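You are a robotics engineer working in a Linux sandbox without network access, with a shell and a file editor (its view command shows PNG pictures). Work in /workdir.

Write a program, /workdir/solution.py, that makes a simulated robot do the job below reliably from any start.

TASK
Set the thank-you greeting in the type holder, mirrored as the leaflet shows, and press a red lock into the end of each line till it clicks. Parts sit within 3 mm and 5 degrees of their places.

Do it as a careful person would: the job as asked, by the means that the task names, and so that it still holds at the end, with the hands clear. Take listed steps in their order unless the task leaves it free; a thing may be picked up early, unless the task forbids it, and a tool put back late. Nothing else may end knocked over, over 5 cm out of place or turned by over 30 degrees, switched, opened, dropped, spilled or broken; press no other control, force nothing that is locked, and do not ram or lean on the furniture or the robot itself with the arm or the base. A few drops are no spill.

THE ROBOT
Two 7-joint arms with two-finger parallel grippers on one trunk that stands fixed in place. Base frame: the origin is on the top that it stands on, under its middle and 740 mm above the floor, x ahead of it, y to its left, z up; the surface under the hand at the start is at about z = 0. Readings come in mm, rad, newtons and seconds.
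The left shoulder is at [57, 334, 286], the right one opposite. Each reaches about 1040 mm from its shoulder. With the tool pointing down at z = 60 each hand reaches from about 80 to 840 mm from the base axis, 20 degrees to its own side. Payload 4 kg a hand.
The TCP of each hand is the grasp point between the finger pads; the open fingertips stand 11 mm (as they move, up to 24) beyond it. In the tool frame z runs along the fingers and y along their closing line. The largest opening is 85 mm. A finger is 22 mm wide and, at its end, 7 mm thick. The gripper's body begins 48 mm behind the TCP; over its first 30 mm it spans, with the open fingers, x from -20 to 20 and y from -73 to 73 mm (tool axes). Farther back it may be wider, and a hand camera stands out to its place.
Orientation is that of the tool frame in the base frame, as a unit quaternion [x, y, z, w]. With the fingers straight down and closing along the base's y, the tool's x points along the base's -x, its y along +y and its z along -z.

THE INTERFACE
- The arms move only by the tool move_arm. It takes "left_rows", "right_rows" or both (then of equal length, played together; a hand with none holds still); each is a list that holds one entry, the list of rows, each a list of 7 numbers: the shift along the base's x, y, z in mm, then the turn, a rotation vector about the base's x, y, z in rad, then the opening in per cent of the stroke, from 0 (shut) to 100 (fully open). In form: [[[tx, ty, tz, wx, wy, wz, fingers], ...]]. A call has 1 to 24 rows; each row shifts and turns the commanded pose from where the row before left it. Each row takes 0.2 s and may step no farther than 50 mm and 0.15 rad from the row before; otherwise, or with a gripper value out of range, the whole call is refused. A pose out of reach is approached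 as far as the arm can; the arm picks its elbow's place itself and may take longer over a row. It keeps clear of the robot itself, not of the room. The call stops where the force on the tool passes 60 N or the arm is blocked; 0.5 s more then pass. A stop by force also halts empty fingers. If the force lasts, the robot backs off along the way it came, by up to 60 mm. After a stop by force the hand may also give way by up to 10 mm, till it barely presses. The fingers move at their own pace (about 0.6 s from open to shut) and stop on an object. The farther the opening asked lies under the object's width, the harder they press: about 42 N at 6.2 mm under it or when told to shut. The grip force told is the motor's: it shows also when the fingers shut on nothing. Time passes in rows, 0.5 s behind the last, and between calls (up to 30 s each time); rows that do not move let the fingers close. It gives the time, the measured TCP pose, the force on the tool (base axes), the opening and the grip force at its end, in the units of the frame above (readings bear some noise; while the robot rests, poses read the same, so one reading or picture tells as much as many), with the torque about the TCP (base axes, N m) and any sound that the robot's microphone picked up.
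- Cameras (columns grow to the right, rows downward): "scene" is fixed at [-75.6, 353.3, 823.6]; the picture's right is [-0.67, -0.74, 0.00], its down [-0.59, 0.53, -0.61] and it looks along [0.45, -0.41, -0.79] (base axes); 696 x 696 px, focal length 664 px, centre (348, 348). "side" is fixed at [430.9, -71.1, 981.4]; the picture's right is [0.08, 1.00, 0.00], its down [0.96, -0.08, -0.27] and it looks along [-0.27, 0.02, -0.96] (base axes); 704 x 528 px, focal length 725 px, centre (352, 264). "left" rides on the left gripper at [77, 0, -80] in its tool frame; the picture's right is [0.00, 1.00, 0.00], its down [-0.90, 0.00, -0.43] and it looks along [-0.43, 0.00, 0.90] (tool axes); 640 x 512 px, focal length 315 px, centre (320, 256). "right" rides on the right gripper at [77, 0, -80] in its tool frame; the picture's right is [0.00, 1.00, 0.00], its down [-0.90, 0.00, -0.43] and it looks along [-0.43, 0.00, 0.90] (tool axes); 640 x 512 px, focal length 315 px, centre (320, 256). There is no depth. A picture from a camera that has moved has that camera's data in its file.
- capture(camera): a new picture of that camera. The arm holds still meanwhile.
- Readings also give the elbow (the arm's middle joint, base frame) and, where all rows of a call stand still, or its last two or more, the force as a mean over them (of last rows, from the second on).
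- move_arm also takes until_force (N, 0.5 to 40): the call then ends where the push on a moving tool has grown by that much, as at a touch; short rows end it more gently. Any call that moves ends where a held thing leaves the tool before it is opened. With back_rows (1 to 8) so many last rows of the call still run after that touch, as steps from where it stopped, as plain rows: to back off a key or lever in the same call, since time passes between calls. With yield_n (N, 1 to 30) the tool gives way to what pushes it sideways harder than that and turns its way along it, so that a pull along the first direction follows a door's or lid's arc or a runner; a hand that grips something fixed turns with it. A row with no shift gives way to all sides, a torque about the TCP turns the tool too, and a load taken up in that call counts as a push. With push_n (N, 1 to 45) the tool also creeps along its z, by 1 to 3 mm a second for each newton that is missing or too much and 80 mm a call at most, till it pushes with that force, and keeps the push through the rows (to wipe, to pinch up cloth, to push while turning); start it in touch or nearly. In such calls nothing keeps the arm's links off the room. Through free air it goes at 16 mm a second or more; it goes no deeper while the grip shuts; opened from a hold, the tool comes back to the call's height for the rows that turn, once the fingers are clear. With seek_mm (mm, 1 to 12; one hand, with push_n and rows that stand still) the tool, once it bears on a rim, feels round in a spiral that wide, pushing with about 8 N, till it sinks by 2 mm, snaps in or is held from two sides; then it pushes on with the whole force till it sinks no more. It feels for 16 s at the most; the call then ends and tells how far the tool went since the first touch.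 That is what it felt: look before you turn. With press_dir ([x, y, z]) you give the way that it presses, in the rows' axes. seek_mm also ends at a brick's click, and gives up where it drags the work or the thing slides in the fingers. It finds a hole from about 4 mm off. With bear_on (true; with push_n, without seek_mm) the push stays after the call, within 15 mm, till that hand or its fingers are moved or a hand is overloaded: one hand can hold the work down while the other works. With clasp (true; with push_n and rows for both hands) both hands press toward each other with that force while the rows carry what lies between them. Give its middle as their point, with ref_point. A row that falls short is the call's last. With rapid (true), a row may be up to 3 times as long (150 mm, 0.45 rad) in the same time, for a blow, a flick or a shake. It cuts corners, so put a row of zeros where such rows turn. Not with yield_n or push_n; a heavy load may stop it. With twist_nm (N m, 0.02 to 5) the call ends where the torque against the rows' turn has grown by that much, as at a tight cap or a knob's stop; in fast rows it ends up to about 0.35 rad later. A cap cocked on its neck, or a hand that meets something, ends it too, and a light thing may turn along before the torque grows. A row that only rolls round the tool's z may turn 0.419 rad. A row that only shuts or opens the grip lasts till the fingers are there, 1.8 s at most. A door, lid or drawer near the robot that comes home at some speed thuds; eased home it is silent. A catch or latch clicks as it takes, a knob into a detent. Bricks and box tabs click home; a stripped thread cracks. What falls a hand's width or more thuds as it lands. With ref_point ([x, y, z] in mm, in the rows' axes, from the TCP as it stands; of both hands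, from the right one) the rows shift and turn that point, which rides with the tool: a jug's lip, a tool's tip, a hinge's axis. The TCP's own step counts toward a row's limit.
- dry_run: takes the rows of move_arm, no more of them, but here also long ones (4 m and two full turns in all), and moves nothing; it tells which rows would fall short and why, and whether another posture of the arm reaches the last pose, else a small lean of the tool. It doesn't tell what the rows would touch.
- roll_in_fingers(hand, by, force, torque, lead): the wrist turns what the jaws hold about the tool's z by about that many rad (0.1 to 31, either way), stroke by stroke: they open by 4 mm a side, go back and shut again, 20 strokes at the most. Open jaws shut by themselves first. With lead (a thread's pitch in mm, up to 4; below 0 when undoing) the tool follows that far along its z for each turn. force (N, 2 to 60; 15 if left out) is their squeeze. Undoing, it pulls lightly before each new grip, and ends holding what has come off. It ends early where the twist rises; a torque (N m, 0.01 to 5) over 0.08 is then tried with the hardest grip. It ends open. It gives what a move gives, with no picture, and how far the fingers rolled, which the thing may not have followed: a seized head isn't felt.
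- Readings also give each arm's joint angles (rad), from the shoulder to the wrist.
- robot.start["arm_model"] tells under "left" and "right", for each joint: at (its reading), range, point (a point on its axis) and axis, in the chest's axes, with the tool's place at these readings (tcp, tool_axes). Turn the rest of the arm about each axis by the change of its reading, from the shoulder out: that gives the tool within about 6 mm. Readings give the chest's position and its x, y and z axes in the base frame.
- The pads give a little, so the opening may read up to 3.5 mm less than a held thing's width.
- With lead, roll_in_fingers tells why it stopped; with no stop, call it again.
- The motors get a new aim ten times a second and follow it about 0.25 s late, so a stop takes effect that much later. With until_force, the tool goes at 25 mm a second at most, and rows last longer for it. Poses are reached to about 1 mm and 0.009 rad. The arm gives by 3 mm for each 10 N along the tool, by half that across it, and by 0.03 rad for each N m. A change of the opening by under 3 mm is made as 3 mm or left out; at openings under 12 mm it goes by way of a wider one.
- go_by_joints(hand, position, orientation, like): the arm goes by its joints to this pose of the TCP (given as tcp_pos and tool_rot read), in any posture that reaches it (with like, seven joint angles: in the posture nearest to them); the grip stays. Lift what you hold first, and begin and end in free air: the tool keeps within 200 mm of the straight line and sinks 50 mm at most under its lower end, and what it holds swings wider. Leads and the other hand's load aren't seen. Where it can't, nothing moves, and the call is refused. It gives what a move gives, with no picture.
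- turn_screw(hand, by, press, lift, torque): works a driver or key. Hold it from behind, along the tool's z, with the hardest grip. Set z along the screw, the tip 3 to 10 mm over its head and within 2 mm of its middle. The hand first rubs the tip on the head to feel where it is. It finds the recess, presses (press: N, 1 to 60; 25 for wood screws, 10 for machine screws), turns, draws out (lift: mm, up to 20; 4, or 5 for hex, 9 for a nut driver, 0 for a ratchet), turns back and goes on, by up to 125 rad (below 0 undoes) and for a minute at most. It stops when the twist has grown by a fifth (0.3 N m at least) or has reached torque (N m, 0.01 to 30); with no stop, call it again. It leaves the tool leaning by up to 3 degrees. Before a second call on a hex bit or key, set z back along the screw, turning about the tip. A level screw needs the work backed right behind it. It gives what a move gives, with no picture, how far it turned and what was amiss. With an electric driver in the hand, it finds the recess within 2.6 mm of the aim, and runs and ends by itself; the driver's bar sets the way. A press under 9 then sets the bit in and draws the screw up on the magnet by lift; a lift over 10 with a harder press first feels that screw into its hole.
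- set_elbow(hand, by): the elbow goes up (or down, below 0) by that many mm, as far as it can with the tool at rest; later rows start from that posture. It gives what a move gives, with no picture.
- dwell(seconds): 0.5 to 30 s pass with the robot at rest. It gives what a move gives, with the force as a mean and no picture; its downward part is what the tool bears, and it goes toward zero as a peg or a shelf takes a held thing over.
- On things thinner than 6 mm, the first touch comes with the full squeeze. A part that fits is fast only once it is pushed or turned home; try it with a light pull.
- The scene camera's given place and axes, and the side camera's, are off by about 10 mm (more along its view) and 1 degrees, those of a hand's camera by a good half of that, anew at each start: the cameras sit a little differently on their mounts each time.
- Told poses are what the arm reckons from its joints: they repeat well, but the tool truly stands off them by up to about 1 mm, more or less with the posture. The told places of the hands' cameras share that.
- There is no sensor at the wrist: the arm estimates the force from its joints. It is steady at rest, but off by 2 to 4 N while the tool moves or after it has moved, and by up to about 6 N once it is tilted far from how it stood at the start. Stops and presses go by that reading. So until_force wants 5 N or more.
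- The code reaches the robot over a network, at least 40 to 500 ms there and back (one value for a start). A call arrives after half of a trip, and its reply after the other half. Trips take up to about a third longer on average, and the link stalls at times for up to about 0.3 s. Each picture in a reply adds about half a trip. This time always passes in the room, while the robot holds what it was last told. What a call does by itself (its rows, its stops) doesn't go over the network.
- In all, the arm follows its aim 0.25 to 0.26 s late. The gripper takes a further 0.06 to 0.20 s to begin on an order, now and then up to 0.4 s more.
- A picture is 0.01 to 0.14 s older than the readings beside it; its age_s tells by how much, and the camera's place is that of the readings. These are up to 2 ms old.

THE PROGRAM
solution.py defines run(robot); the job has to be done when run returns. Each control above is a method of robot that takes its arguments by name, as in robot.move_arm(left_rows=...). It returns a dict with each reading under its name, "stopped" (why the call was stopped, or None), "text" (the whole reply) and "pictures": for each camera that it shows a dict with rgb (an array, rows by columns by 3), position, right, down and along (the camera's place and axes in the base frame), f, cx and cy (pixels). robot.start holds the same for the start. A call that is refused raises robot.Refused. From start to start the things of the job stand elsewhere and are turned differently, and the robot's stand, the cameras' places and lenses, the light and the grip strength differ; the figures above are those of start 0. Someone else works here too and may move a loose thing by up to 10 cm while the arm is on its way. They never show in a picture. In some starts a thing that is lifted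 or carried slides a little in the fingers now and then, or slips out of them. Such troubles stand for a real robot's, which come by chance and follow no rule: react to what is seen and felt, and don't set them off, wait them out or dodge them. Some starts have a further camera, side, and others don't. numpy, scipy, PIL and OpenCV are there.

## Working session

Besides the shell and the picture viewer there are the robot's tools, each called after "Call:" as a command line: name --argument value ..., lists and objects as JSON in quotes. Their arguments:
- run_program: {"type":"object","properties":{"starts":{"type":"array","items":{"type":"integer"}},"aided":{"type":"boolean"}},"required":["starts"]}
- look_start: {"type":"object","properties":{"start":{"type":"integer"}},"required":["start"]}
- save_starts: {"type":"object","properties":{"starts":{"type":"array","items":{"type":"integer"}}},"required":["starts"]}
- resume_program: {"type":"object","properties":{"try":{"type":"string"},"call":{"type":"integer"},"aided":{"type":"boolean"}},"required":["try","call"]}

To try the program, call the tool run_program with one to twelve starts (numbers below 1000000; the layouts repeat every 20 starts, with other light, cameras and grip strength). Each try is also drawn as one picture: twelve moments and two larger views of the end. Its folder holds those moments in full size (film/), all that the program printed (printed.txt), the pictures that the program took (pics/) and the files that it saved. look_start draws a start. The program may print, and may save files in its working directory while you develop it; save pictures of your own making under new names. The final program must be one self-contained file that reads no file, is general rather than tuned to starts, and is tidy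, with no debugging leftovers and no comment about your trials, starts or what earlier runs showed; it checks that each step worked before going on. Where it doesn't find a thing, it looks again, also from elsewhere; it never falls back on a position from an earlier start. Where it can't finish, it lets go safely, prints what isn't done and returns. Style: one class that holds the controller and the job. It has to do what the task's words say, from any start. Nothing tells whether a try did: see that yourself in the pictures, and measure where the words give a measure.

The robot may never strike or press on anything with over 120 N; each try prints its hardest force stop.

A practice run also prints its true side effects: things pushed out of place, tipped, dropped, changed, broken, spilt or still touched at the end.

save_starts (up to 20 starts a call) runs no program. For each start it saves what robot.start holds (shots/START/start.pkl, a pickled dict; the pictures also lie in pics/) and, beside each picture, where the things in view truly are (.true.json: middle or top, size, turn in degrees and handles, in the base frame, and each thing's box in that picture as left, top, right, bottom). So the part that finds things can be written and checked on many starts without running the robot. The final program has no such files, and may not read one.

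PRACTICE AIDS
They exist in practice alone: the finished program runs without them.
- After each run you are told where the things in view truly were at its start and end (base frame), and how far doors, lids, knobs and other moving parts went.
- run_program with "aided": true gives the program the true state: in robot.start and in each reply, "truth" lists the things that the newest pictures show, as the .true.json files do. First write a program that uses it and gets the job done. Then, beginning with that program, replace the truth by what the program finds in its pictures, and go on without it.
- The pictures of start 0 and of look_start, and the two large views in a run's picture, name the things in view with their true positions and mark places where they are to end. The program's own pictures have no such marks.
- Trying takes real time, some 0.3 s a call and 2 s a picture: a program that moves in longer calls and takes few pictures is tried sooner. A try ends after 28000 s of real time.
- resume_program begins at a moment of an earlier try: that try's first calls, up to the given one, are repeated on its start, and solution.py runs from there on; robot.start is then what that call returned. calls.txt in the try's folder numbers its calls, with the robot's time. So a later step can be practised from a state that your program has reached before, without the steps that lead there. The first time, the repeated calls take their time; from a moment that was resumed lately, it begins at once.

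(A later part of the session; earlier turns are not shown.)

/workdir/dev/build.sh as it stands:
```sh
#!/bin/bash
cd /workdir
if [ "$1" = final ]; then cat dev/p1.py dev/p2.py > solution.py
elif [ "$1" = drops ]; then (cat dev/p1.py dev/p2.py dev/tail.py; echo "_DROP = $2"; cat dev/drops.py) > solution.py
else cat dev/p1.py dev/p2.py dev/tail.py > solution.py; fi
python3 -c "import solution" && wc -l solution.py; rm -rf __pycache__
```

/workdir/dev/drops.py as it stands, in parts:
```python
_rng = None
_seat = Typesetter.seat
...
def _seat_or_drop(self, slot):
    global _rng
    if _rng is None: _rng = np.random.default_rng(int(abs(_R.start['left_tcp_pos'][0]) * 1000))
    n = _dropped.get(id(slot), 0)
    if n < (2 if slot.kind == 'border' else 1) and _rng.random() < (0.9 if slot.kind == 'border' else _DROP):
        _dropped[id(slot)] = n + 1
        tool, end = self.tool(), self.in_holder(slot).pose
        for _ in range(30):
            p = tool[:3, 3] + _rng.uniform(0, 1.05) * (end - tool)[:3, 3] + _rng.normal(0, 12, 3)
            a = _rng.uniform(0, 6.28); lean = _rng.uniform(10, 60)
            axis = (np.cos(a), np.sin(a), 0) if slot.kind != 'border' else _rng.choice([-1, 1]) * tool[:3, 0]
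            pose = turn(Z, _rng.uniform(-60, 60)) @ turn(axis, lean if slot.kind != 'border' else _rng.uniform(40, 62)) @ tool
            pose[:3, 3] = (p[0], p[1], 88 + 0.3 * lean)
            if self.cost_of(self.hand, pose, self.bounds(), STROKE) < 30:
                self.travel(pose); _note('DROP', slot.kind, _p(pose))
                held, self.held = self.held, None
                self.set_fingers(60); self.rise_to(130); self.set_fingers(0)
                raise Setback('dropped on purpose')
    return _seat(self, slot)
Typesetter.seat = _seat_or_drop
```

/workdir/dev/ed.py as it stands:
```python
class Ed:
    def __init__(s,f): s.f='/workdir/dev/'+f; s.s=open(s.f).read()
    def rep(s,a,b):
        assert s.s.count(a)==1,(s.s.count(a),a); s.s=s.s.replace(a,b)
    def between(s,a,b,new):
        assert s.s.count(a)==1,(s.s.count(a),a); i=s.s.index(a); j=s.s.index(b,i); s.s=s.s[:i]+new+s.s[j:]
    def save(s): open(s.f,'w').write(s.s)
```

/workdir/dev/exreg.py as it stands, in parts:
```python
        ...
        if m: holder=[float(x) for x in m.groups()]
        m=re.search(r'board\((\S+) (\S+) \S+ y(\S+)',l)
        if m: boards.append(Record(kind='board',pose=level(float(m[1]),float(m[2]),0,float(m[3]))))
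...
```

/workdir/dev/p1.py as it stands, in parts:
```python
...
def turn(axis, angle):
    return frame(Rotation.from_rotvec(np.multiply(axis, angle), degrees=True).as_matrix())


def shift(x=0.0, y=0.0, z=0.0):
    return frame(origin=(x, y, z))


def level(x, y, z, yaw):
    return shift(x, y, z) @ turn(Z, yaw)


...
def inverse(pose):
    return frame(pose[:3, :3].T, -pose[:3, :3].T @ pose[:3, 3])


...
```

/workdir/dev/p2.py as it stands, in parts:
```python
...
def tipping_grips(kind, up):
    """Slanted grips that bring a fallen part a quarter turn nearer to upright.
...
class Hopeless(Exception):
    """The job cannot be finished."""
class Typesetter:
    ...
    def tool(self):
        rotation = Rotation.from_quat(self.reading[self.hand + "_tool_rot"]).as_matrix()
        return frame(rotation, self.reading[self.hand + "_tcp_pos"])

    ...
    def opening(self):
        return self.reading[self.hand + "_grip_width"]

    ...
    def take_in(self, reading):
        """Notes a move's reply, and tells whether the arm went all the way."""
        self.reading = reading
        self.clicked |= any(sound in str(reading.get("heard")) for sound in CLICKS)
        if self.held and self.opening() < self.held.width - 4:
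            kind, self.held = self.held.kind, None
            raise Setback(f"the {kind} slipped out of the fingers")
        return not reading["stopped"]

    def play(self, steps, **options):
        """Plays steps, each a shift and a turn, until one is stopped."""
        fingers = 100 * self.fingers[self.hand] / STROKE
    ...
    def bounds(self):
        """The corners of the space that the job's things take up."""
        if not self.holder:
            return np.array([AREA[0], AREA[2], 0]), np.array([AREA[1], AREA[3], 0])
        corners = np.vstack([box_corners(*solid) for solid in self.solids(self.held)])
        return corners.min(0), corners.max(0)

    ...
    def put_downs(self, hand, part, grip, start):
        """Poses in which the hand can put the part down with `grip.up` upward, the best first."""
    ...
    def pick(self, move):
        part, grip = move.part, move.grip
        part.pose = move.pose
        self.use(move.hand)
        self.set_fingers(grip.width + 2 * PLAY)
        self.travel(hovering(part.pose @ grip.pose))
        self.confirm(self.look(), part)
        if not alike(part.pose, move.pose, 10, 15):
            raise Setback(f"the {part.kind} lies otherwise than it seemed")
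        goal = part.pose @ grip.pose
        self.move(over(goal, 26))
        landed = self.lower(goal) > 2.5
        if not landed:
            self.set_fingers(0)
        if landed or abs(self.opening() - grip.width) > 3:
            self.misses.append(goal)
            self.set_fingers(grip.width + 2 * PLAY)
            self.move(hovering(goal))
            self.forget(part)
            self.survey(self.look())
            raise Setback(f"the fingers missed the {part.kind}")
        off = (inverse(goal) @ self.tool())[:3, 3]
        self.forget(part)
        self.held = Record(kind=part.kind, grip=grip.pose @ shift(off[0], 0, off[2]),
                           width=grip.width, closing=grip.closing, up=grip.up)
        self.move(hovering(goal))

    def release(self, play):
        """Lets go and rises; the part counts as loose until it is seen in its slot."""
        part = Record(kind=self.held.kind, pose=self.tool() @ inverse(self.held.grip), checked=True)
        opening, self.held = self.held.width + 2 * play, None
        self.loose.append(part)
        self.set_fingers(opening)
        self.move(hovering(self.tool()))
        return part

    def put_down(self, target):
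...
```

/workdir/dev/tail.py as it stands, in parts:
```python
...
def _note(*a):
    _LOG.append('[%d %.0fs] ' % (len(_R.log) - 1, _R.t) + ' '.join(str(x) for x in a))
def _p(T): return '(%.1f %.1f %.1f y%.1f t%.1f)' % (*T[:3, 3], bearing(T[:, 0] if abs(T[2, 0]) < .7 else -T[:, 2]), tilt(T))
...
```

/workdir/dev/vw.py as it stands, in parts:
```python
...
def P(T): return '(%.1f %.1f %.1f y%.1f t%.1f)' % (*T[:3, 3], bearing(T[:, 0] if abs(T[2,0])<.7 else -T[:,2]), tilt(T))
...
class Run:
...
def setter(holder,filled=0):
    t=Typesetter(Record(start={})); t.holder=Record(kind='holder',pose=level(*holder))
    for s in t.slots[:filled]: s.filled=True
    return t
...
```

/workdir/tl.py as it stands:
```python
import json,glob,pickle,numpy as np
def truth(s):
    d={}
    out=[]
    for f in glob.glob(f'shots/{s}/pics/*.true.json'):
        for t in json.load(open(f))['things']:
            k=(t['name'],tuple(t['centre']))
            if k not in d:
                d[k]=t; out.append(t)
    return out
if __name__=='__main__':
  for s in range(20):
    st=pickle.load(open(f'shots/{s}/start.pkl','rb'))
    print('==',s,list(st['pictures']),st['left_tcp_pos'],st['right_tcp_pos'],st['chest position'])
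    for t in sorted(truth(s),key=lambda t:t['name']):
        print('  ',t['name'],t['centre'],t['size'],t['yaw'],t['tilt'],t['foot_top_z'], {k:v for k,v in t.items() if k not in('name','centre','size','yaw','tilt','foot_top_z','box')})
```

```bash
cd /workdir/dev; grep "board(" ../runs/014_start6/notes.txt; python3 - <<'E'
from vw import *
R=Run('14.6'); o=R.L[559][2]
t=setter((250.5,-65.3,0,-10.3),12); t.reading=o; t.hand='left'
t.boards=[Record(kind='board',pose=level(float(a),float(b),0,float(c))) for a,b,c in re.findall(r'board\((\S+) (\S+) \S+ y(\S+)',R.notes)]
t.loose=[Record(kind='lock',pose=level(188.9,205.8,13,-104)@turn(Y,90))]
for up in (X,-X):
  for g in tipping_grips('lock',up):
    t.held=Record(kind='lock',grip=g.pose,width=g.width,closing=g.closing,up=g.up)
    print(g.closing,g.up,P(t.tool()@inverse(g.pose)))
    print([P(p) for p in itertools.islice(t.put_downs('left',t.held,g,t.tool()),5)], t.bounds())
E
python3 plansim.py
```

```text
      board(234.5 160.0 0.0 y90.0 t0.0) s0.66 o0.67 l0.00 
      board(240.9 -273.1 0.0 y96.2 t0.0) s0.61 o0.66 l0.00 
[0. 1. 0.] [0. 0. 1.] (219.5 -217.4 72.5 y60.2 t1.4)
['(220.0 -256.7 16.0 y60.0 t0.0)', '(200.0 -256.7 16.0 y60.0 t0.0)', '(220.0 -276.7 16.0 y60.0 t0.0)', '(240.0 -256.7 16.0 y90.0 t0.0)', '(220.0 -256.7 16.0 y90.0 t0.0)'] (array([ 145.06, -386.67,    0.  ]), array([342.74, 265.  ,  28.9 ]))
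[-0. -1. -0.] [0. 0. 1.] (219.5 -217.4 72.5 y-119.8 t1.4)
['(220.0 -256.7 16.0 y-120.0 t0.0)', '(200.0 -256.7 16.0 y-120.0 t0.0)', '(220.0 -276.7 16.0 y-120.0 t0.0)', '(240.0 -256.7 16.0 y-90.0 t0.0)', '(220.0 -256.7 16.0 y-90.0 t0.0)'] (array([ 145.06, -386.67,    0.  ]), array([342.74, 265.  ,  28.9 ]))
0 Tl, Hl, Al, Nl 96/-24, Kl, heartl, Yl, Ol, Ul, heartl, borderl, lockl, lockr, lockr*, lockr* 99/-30, lockr 1s
1 Tr, Hl, Al, Nr, Kr, heartr, Yr, Or, Ur, heartr, borderl, lockr* 129/-30, lockr, lockr*, lockr* 99/-30, lockr, lockr*, lockr*, lockr* 99/-30, lockr 2s
2 Tl, Hl, Al, Nl, Kr, heartr, Yl, Ol, Ul, heartl, borderl, lockl* 99/-30, lockl, lockl*, lockl* 99/-30, lockl, lockr*, lockr* 99/-30, lockr 2s
3 Tl*, Tl, Hl, Al, Nl, Kl, heartl, Yl, Ol, Ul, heartr 98/-12, borderl 124/24, lockl, lockl, lockl* 99/-30, lockl 1s
4 Tl 85/-12, Hl, Al, Nl, Kl, heartl, Yl, Ol, Ul, heartl, borderl, lockl, lockl 61/-12, lockl* 99/-30, lockl 1s
5 Tl, Hl, Ar, Nr, Kr, heartr, Yr, Or, Ur, heartl, borderl, lockl* 99/-30, lockl, lockl*, lockr* 129/-30, lockr, lockr*, lockr* 181/-30, lockr 2s
6 Tr, Hl, Al, Nl, Kl, heartl, Yl, Ol, Ul, heartl, borderl, lockl, lockr, lockr*, lockr* 161/-30, lockr 1s
7 Tl 62/-12, Hl, Al 62/12, Nl, Kl, heartl, Yl, Ol, Ul, heartl, borderl, lockl, lockl, lockr* 129/-30, lockr 1s
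8 Tr, Hl, Al, Nr, Kr, heartr, Yr, Or, Ur, heartr, borderl, lockr, lockr, lockr*, lockr* 99/-30, lockr 1s
9 Tr, Hl, Al, Nl, Kl, heartl, Yl, Ol, Ul, heartl, borderl, lockl* 99/-30, lockl, lockl*, lockr* 129/-30, lockr, lockr*, lockr* 99/-30, lockr 1s
10 Tl, Hl, Al, Nl, Kl, heartl, Yl, Ol, Ul, heartl, borderl, lockl* 99/-30, lockl, lockl* 99/-30, lockl, lockl*, lockr* 129/-30, lockr 1s
11 Tr, Hr, Al, Nl, Kr, heartr, Yl, Ol, Ur, heartr, borderl, lockr, lockr* 99/-30, lockr, lockr*, lockr* 99/-30, lockr 1s
12 Tr, Hl, Al, Nl, Kl, heartl, Yl, Ol, Ur, heartl, borderl, lockl, lockr, lockr* 99/-30, lockr 1s
13 Tr*, Tr, Hl, Al, Nl, Kl, heartl, Yl, Ol, Ul, heartl, borderl, lockl, lockr* 148/-30, lockr, lockr*, lockl* 139/-30, lockl 2s
14 Tl, Hl, Al, Nr, Kr, heartr, Yr, Or, Ur, heartr, borderl, lockl, lockl* 99/-30, lockl, lockr* 129/-30, lockr 1s
15 Tr*, Tr, Hr 93/-24, Al, Nl, Kr, heartr, Yr, Or, Ur, heartl, borderl, lockr, lockr, lockr*, lockr* 99/-30, lockr 1s
16 Tr, Hr, Ar, Nr, Kr, heartr, Yr, Or, Ur, heartr, borderr, lockr, lockr, lockr*, lockr* 130/-30, lockr 1s
17 Tr, Hl, Al, Nl, Kl, heartl, Yl, Ol, Ul, heartl, borderl, lockr, lockr, lockl* 129/-30, lockl 1s
18 Tr, Hl, Al, Nl, Kl, heartl, Yl, Ol, Ur, heartr, borderl, lockl, lockr, lockr 1s
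19 Tr, Hl, Al, Nr, Kr, heartr, Yr, Or, Ur, heartr, borderl, lockr, lockr, lockr*, lockr* 99/-30, lockr 1s
```

```bash
cd /workdir/dev; python3 - <<'E'
from ed import Ed
e=Ed('p2.py')
e.rep('''        self.held = Record(kind=part.kind, grip=grip.pose @ shift(off[0], 0, off[2]),
                           width=grip.width, closing=grip.closing, up=grip.up)
''','''        self.held = Record(kind=part.kind, grip=grip.pose @ shift(off[0], 0, off[2]), planned=grip)
''')
e.rep("self.opening() < self.held.width - 4","self.opening() < self.held.planned.width - 4")
e.rep("self.held.width + 2 * play, None","self.held.planned.width + 2 * play, None")
e.rep('''        held = self.held
        grip = Record(pose=held.grip, width=held.width, closing=held.closing, up=held.up)
        for target in self.put_downs(self.hand, held, grip, self.tool()):
            return self.put_down(target)
        raise Hopeless(f"there is no room to put the {held.kind} down")
''','''        for target in self.put_downs(self.hand, self.held, self.held.planned, self.tool()):
            return self.put_down(target)
        raise Hopeless(f"there is no room to put the {self.held.kind} down")
''')
e.save()
e=Ed('drops.py')
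e.rep('''    return _seat(self, slot)''','''    if _rng.random() < 0.12:
        a = _rng.uniform(0, 6.28); d = _rng.uniform(8, 90)
        self.holder = Record(kind='holder', pose=shift(abs(d * np.cos(a)) * 0.5, d * np.sin(a)) @ self.holder.pose @ turn(Z, _rng.uniform(-25, 25)))
        _note('HOLDER SHIFTED', _p(self.holder.pose))
    return _seat(self, slot)''')
e.save()
E
grep -n "held\.\(width\|up\|closing\)" p2.py; ./build.sh drops 0.35
```

```text
1792 solution.py
```

Call:
run_program --starts '[8,9,10,5]' --aided true

```text
start 8: the program ran to its end; ended at 1263 s after 582 calls; force stops 0; side effects: none; picture: runs/015_start8/film.png
truly, at the start (base frame, mm): type holder middle [313.0, -10.0, 7.0], turned 177.0 degrees; letter t block middle [285.0, 272.0, 18.0], turned -90.0 degrees; letter h block middle [283.0, -269.0, 18.0], turned 94.0 degrees; letter a block middle [329.0, -295.0, 18.0], turned -96.0 degrees; letter n block middle [390.0, 95.0, 12.0], turned -36.0 degrees; letter k block middle [346.0, 281.0, 18.0], turned -52.0 degrees; heart type block middle [337.0, 148.0, 18.0], turned -90.0 degrees; letter y block middle [332.0, -151.0, 18.0], turned 154.0 degrees; letter o block middle [337.0, 210.0, 18.0], turned -90.0 degrees; letter u block middle [285.0, 210.0, 18.0], turned -90.0 degrees; heart type block middle [337.0, -213.0, 18.0], turned 160.0 degrees; wavy border stamp middle [231.0, -223.0, 18.0], turned -96.0 degrees; line lock middle [233.0, 272.0, 16.0], turned -90.0 degrees; line lock middle [233.0, 210.0, 16.0], turned -90.0 degrees; line lock middle [233.0, 130.0, 13.0], turned -19.0 degrees; type holder leaflet middle [543.0, -46.0, 133.0], turned -93.0 degrees
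truly, at the end (base frame, mm): type holder middle [313.0, -10.0, 7.0], turned 177.0 degrees; letter t block middle [250.0, -47.0, 18.0], turned 177.0 degrees; letter h block middle [275.0, -49.0, 18.0], turned -3.0 degrees; letter a block middle [302.0, -51.0, 18.0], turned 177.0 degrees; letter n block middle [329.0, -53.0, 18.0], turned -3.0 degrees; letter k block middle [354.0, -54.0, 18.0], turned 177.0 degrees; heart type block middle [357.0, -13.0, 18.0], turned 177.0 degrees; letter y block middle [278.0, -8.0, 18.0], turned 177.0 degrees; letter o block middle [305.0, -10.0, 18.0], turned 177.0 degrees; letter u block middle [332.0, -11.0, 18.0], turned 177.0 degrees; heart type block middle [252.0, -7.0, 18.0], turned 177.0 degrees; wavy border stamp middle [281.0, -123.0, 22.0], turned -57.0 degrees; line lock middle [234.0, 274.0, 16.0], turned -90.0 degrees; line lock middle [234.0, 212.0, 16.0], turned -90.0 degrees; line lock middle [234.0, 132.0, 13.0], turned -22.0 degrees
[59] Trying again: dropped on purpose.
[87] Trying again: the heart is not where it was.
[124] Trying again: the T lies otherwise than it seemed.
[191] Trying again: dropped on purpose.
[239] Trying again: the H lies otherwise than it seemed.
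[297] Trying again: dropped on purpose.
[517] Trying again: dropped on purpose.
[577] Giving up: there is no way to take the border.
[582] Not done: border, lock, lock, lock.
cpu 120 s, sim 1263 s, calls 583

start 9: the program ran to its end; ended at 1011 s after 456 calls; force stops 0; side effects: none; picture: runs/015_start9/film.png
truly, at the start (base frame, mm): type holder middle [182.0, -61.0, 7.0], turned -65.0 degrees; letter t block middle [235.0, 222.0, 18.0], turned -90.0 degrees; letter h block middle [247.0, -204.0, 18.0], turned 93.0 degrees; letter a block middle [298.0, -219.0, 18.0], turned 89.0 degrees; letter n block middle [235.0, 98.0, 18.0], turned -90.0 degrees; letter k block middle [287.0, 222.0, 18.0], turned -90.0 degrees; heart type block middle [299.0, 95.0, 18.0], turned 120.0 degrees; letter y block middle [257.0, -277.0, 18.0], turned 61.0 degrees; letter o block middle [291.0, 147.0, 18.0], turned 54.0 degrees; letter u block middle [235.0, 160.0, 18.0], turned -90.0 degrees; heart type block middle [231.0, -349.0, 18.0], turned 52.0 degrees; wavy border stamp middle [183.0, -280.0, 18.0], turned -90.0 degrees; line lock middle [191.0, 241.0, 13.0], turned 127.0 degrees; line lock middle [190.0, 185.0, 13.0], turned -179.0 degrees; line lock middle [173.0, 102.0, 13.0], turned 180.0 degrees; type holder leaflet middle [509.0, -157.0, 133.0], turned -89.0 degrees
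truly, at the end (base frame, mm): type holder middle [182.0, -61.0, 7.0], turned -65.0 degrees; letter t block middle [245.0, -98.0, 18.0], turned -65.0 degrees; letter h block middle [234.0, -76.0, 18.0], turned 115.0 degrees; letter a block middle [222.0, -51.0, 18.0], turned -65.0 degrees; letter n block middle [211.0, -27.0, 18.0], turned -65.0 degrees; letter k block middle [200.0, -4.0, 18.0], turned -65.0 degrees; heart type block middle [299.0, 97.0, 18.0], turned 120.0 degrees; letter y block middle [287.0, -7.0, 13.0], turned 52.0 degrees; letter o block middle [295.0, 143.0, 18.0], turned 48.0 degrees; letter u block middle [232.0, 162.0, 18.0], turned -87.0 degrees; heart type block middle [207.0, -116.0, 18.0], turned -65.0 degrees; wavy border stamp middle [183.0, -280.0, 18.0], turned -90.0 degrees; line lock middle [191.0, 242.0, 13.0], turned 128.0 degrees; line lock middle [190.0, 186.0, 13.0], turned -179.0 degrees; line lock middle [174.0, 103.0, 13.0], turned -179.0 degrees
[58] Trying again: dropped on purpose.
[101] Trying again: the T lies otherwise than it seemed.
[183] Trying again: dropped on purpose.
[341] Trying again: the N is not where it was.
[412] Trying again: dropped on purpose.
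[443] Trying again: something is in the way under the Y.
[448] Trying again: the hand did not get where it was sent.
[448] Giving up: there is no room to put the Y down.
[456] Not done: Y, O, U, heart, border, lock, lock, lock.
cpu 47 s, sim 1011 s, calls 457

start 10: the program ran to its end; ended at 1441 s after 670 calls; force stops 0; side effects: none; picture: runs/015_start10/film.png
truly, at the start (base frame, mm): type holder middle [271.0, -50.0, 7.0], turned -94.0 degrees; letter t block middle [287.0, 238.0, 18.0], turned -11.0 degrees; letter h block middle [287.0, -265.0, 18.0], turned -92.0 degrees; letter a block middle [337.0, -329.0, 18.0], turned -92.0 degrees; letter n block middle [230.0, 108.0, 18.0], turned 89.0 degrees; letter k block middle [337.0, 222.0, 18.0], turned -90.0 degrees; heart type block middle [279.0, 109.0, 18.0], turned 129.0 degrees; letter y block middle [291.0, -190.0, 18.0], turned 55.0 degrees; letter o block middle [232.0, 162.0, 18.0], turned 24.0 degrees; letter u block middle [349.0, 103.0, 18.0], turned 114.0 degrees; heart type block middle [337.0, -240.0, 18.0], turned 37.0 degrees; wavy border stamp middle [235.0, -263.0, 18.0], turned -92.0 degrees; line lock middle [218.0, 208.0, 13.0], turned -4.0 degrees; line lock middle [136.0, 89.0, 7.0], turned 174.0 degrees; line lock middle [315.0, 74.0, 13.0], turned -108.0 degrees; type holder leaflet middle [562.0, -99.0, 133.0], turned -95.0 degrees
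truly, at the end (base frame, mm): type holder middle [271.0, -49.0, 7.0], turned -94.0 degrees; letter t block middle [308.0, -113.0, 18.0], turned -94.0 degrees; letter h block middle [310.0, -88.0, 18.0], turned -94.0 degrees; letter a block middle [312.0, -60.0, 18.0], turned -94.0 degrees; letter n block middle [314.0, -33.0, 18.0], turned 86.0 degrees; letter k block middle [315.0, -8.0, 18.0], turned -94.0 degrees; heart type block middle [274.0, -5.0, 18.0], turned -94.0 degrees; letter y block middle [269.0, -84.0, 18.0], turned -94.0 degrees; letter o block middle [271.0, -57.0, 18.0], turned 86.0 degrees; letter u block middle [272.0, -30.0, 18.0], turned -94.0 degrees; heart type block middle [267.0, -110.0, 18.0], turned -94.0 degrees; wavy border stamp middle [230.0, -55.0, 18.0], turned -94.0 degrees; line lock middle [235.0, 18.0, 16.0], turned -94.0 degrees; line lock middle [275.0, 16.0, 16.0], turned -93.0 degrees; line lock middle [316.0, 13.0, 16.0], turned -94.0 degrees
[228] Trying again: dropped on purpose.
[274] Trying again: the U is not where it was.
[369] Trying again: dropped on purpose.
[392] Trying again: dropped on purpose.
[598] Trying again: dropped on purpose.
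[670] The greeting is set and locked.
cpu 59 s, sim 1441 s, calls 671

start 5: the program ran to its end; ended at 1165 s after 472 calls; force stops 0; side effects: none; picture: runs/015_start5/film.png
truly, at the start (base frame, mm): type holder middle [261.0, -73.0, 7.0], turned 168.0 degrees; letter t block middle [280.0, 209.0, 18.0], turned -160.0 degrees; letter h block middle [335.0, -260.0, 18.0], turned 97.0 degrees; letter a block middle [337.0, -342.0, 18.0], turned -90.0 degrees; letter n block middle [285.0, 98.0, 18.0], turned -90.0 degrees; letter k block middle [345.0, 245.0, 18.0], turned 13.0 degrees; heart type block middle [236.0, 221.0, 18.0], turned 160.0 degrees; letter y block middle [317.0, -212.0, 18.0], turned 24.0 degrees; letter o block middle [337.0, 76.0, 18.0], turned -76.0 degrees; letter u block middle [334.0, 135.0, 18.0], turned -109.0 degrees; heart type block middle [278.0, -321.0, 18.0], turned 70.0 degrees; wavy border stamp middle [233.0, -280.0, 18.0], turned -90.0 degrees; line lock middle [195.0, 322.0, 7.0], turned 104.0 degrees; line lock middle [324.0, 198.0, 13.0], turned -62.0 degrees; line lock middle [222.0, 117.0, 13.0], turned -46.0 degrees; type holder leaflet middle [518.0, -91.0, 133.0], turned -98.0 degrees
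truly, at the end (base frame, mm): type holder middle [261.0, -73.0, 7.0], turned 168.0 degrees; letter t block middle [193.0, -101.0, 18.0], turned 168.0 degrees; letter h block middle [217.0, -106.0, 18.0], turned 168.0 degrees; letter a block middle [244.0, -112.0, 18.0], turned 168.0 degrees; letter n block middle [271.0, -118.0, 18.0], turned 168.0 degrees; letter k block middle [296.0, -122.0, 18.0], turned 168.0 degrees; heart type block middle [296.0, 31.0, 13.0], turned 8.0 degrees; letter y block middle [216.0, -103.0, 41.0], turned -18.0 degrees; letter o block middle [337.0, 76.0, 18.0], turned -76.0 degrees; letter u block middle [334.0, 135.0, 18.0], turned -109.0 degrees; heart type block middle [202.0, -61.0, 18.0], turned 168.0 degrees; wavy border stamp middle [233.0, -280.0, 18.0], turned -90.0 degrees; line lock middle [195.0, 322.0, 7.0], turned 104.0 degrees; line lock middle [324.0, 198.0, 13.0], turned -63.0 degrees; line lock middle [222.0, 117.0, 13.0], turned -51.0 degrees
[106] Trying again: the A is not where it was.
[135] Trying again: dropped on purpose.
[264] Trying again: dropped on purpose.
[323] Trying again: dropped on purpose.
[363] Trying again: the H is not where it was.
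[468] Giving up: no H is to be seen.
[472] Not done: H, Y, O, U, heart, border, lock, lock, lock.
cpu 140 s, sim 1165 s, calls 473
```

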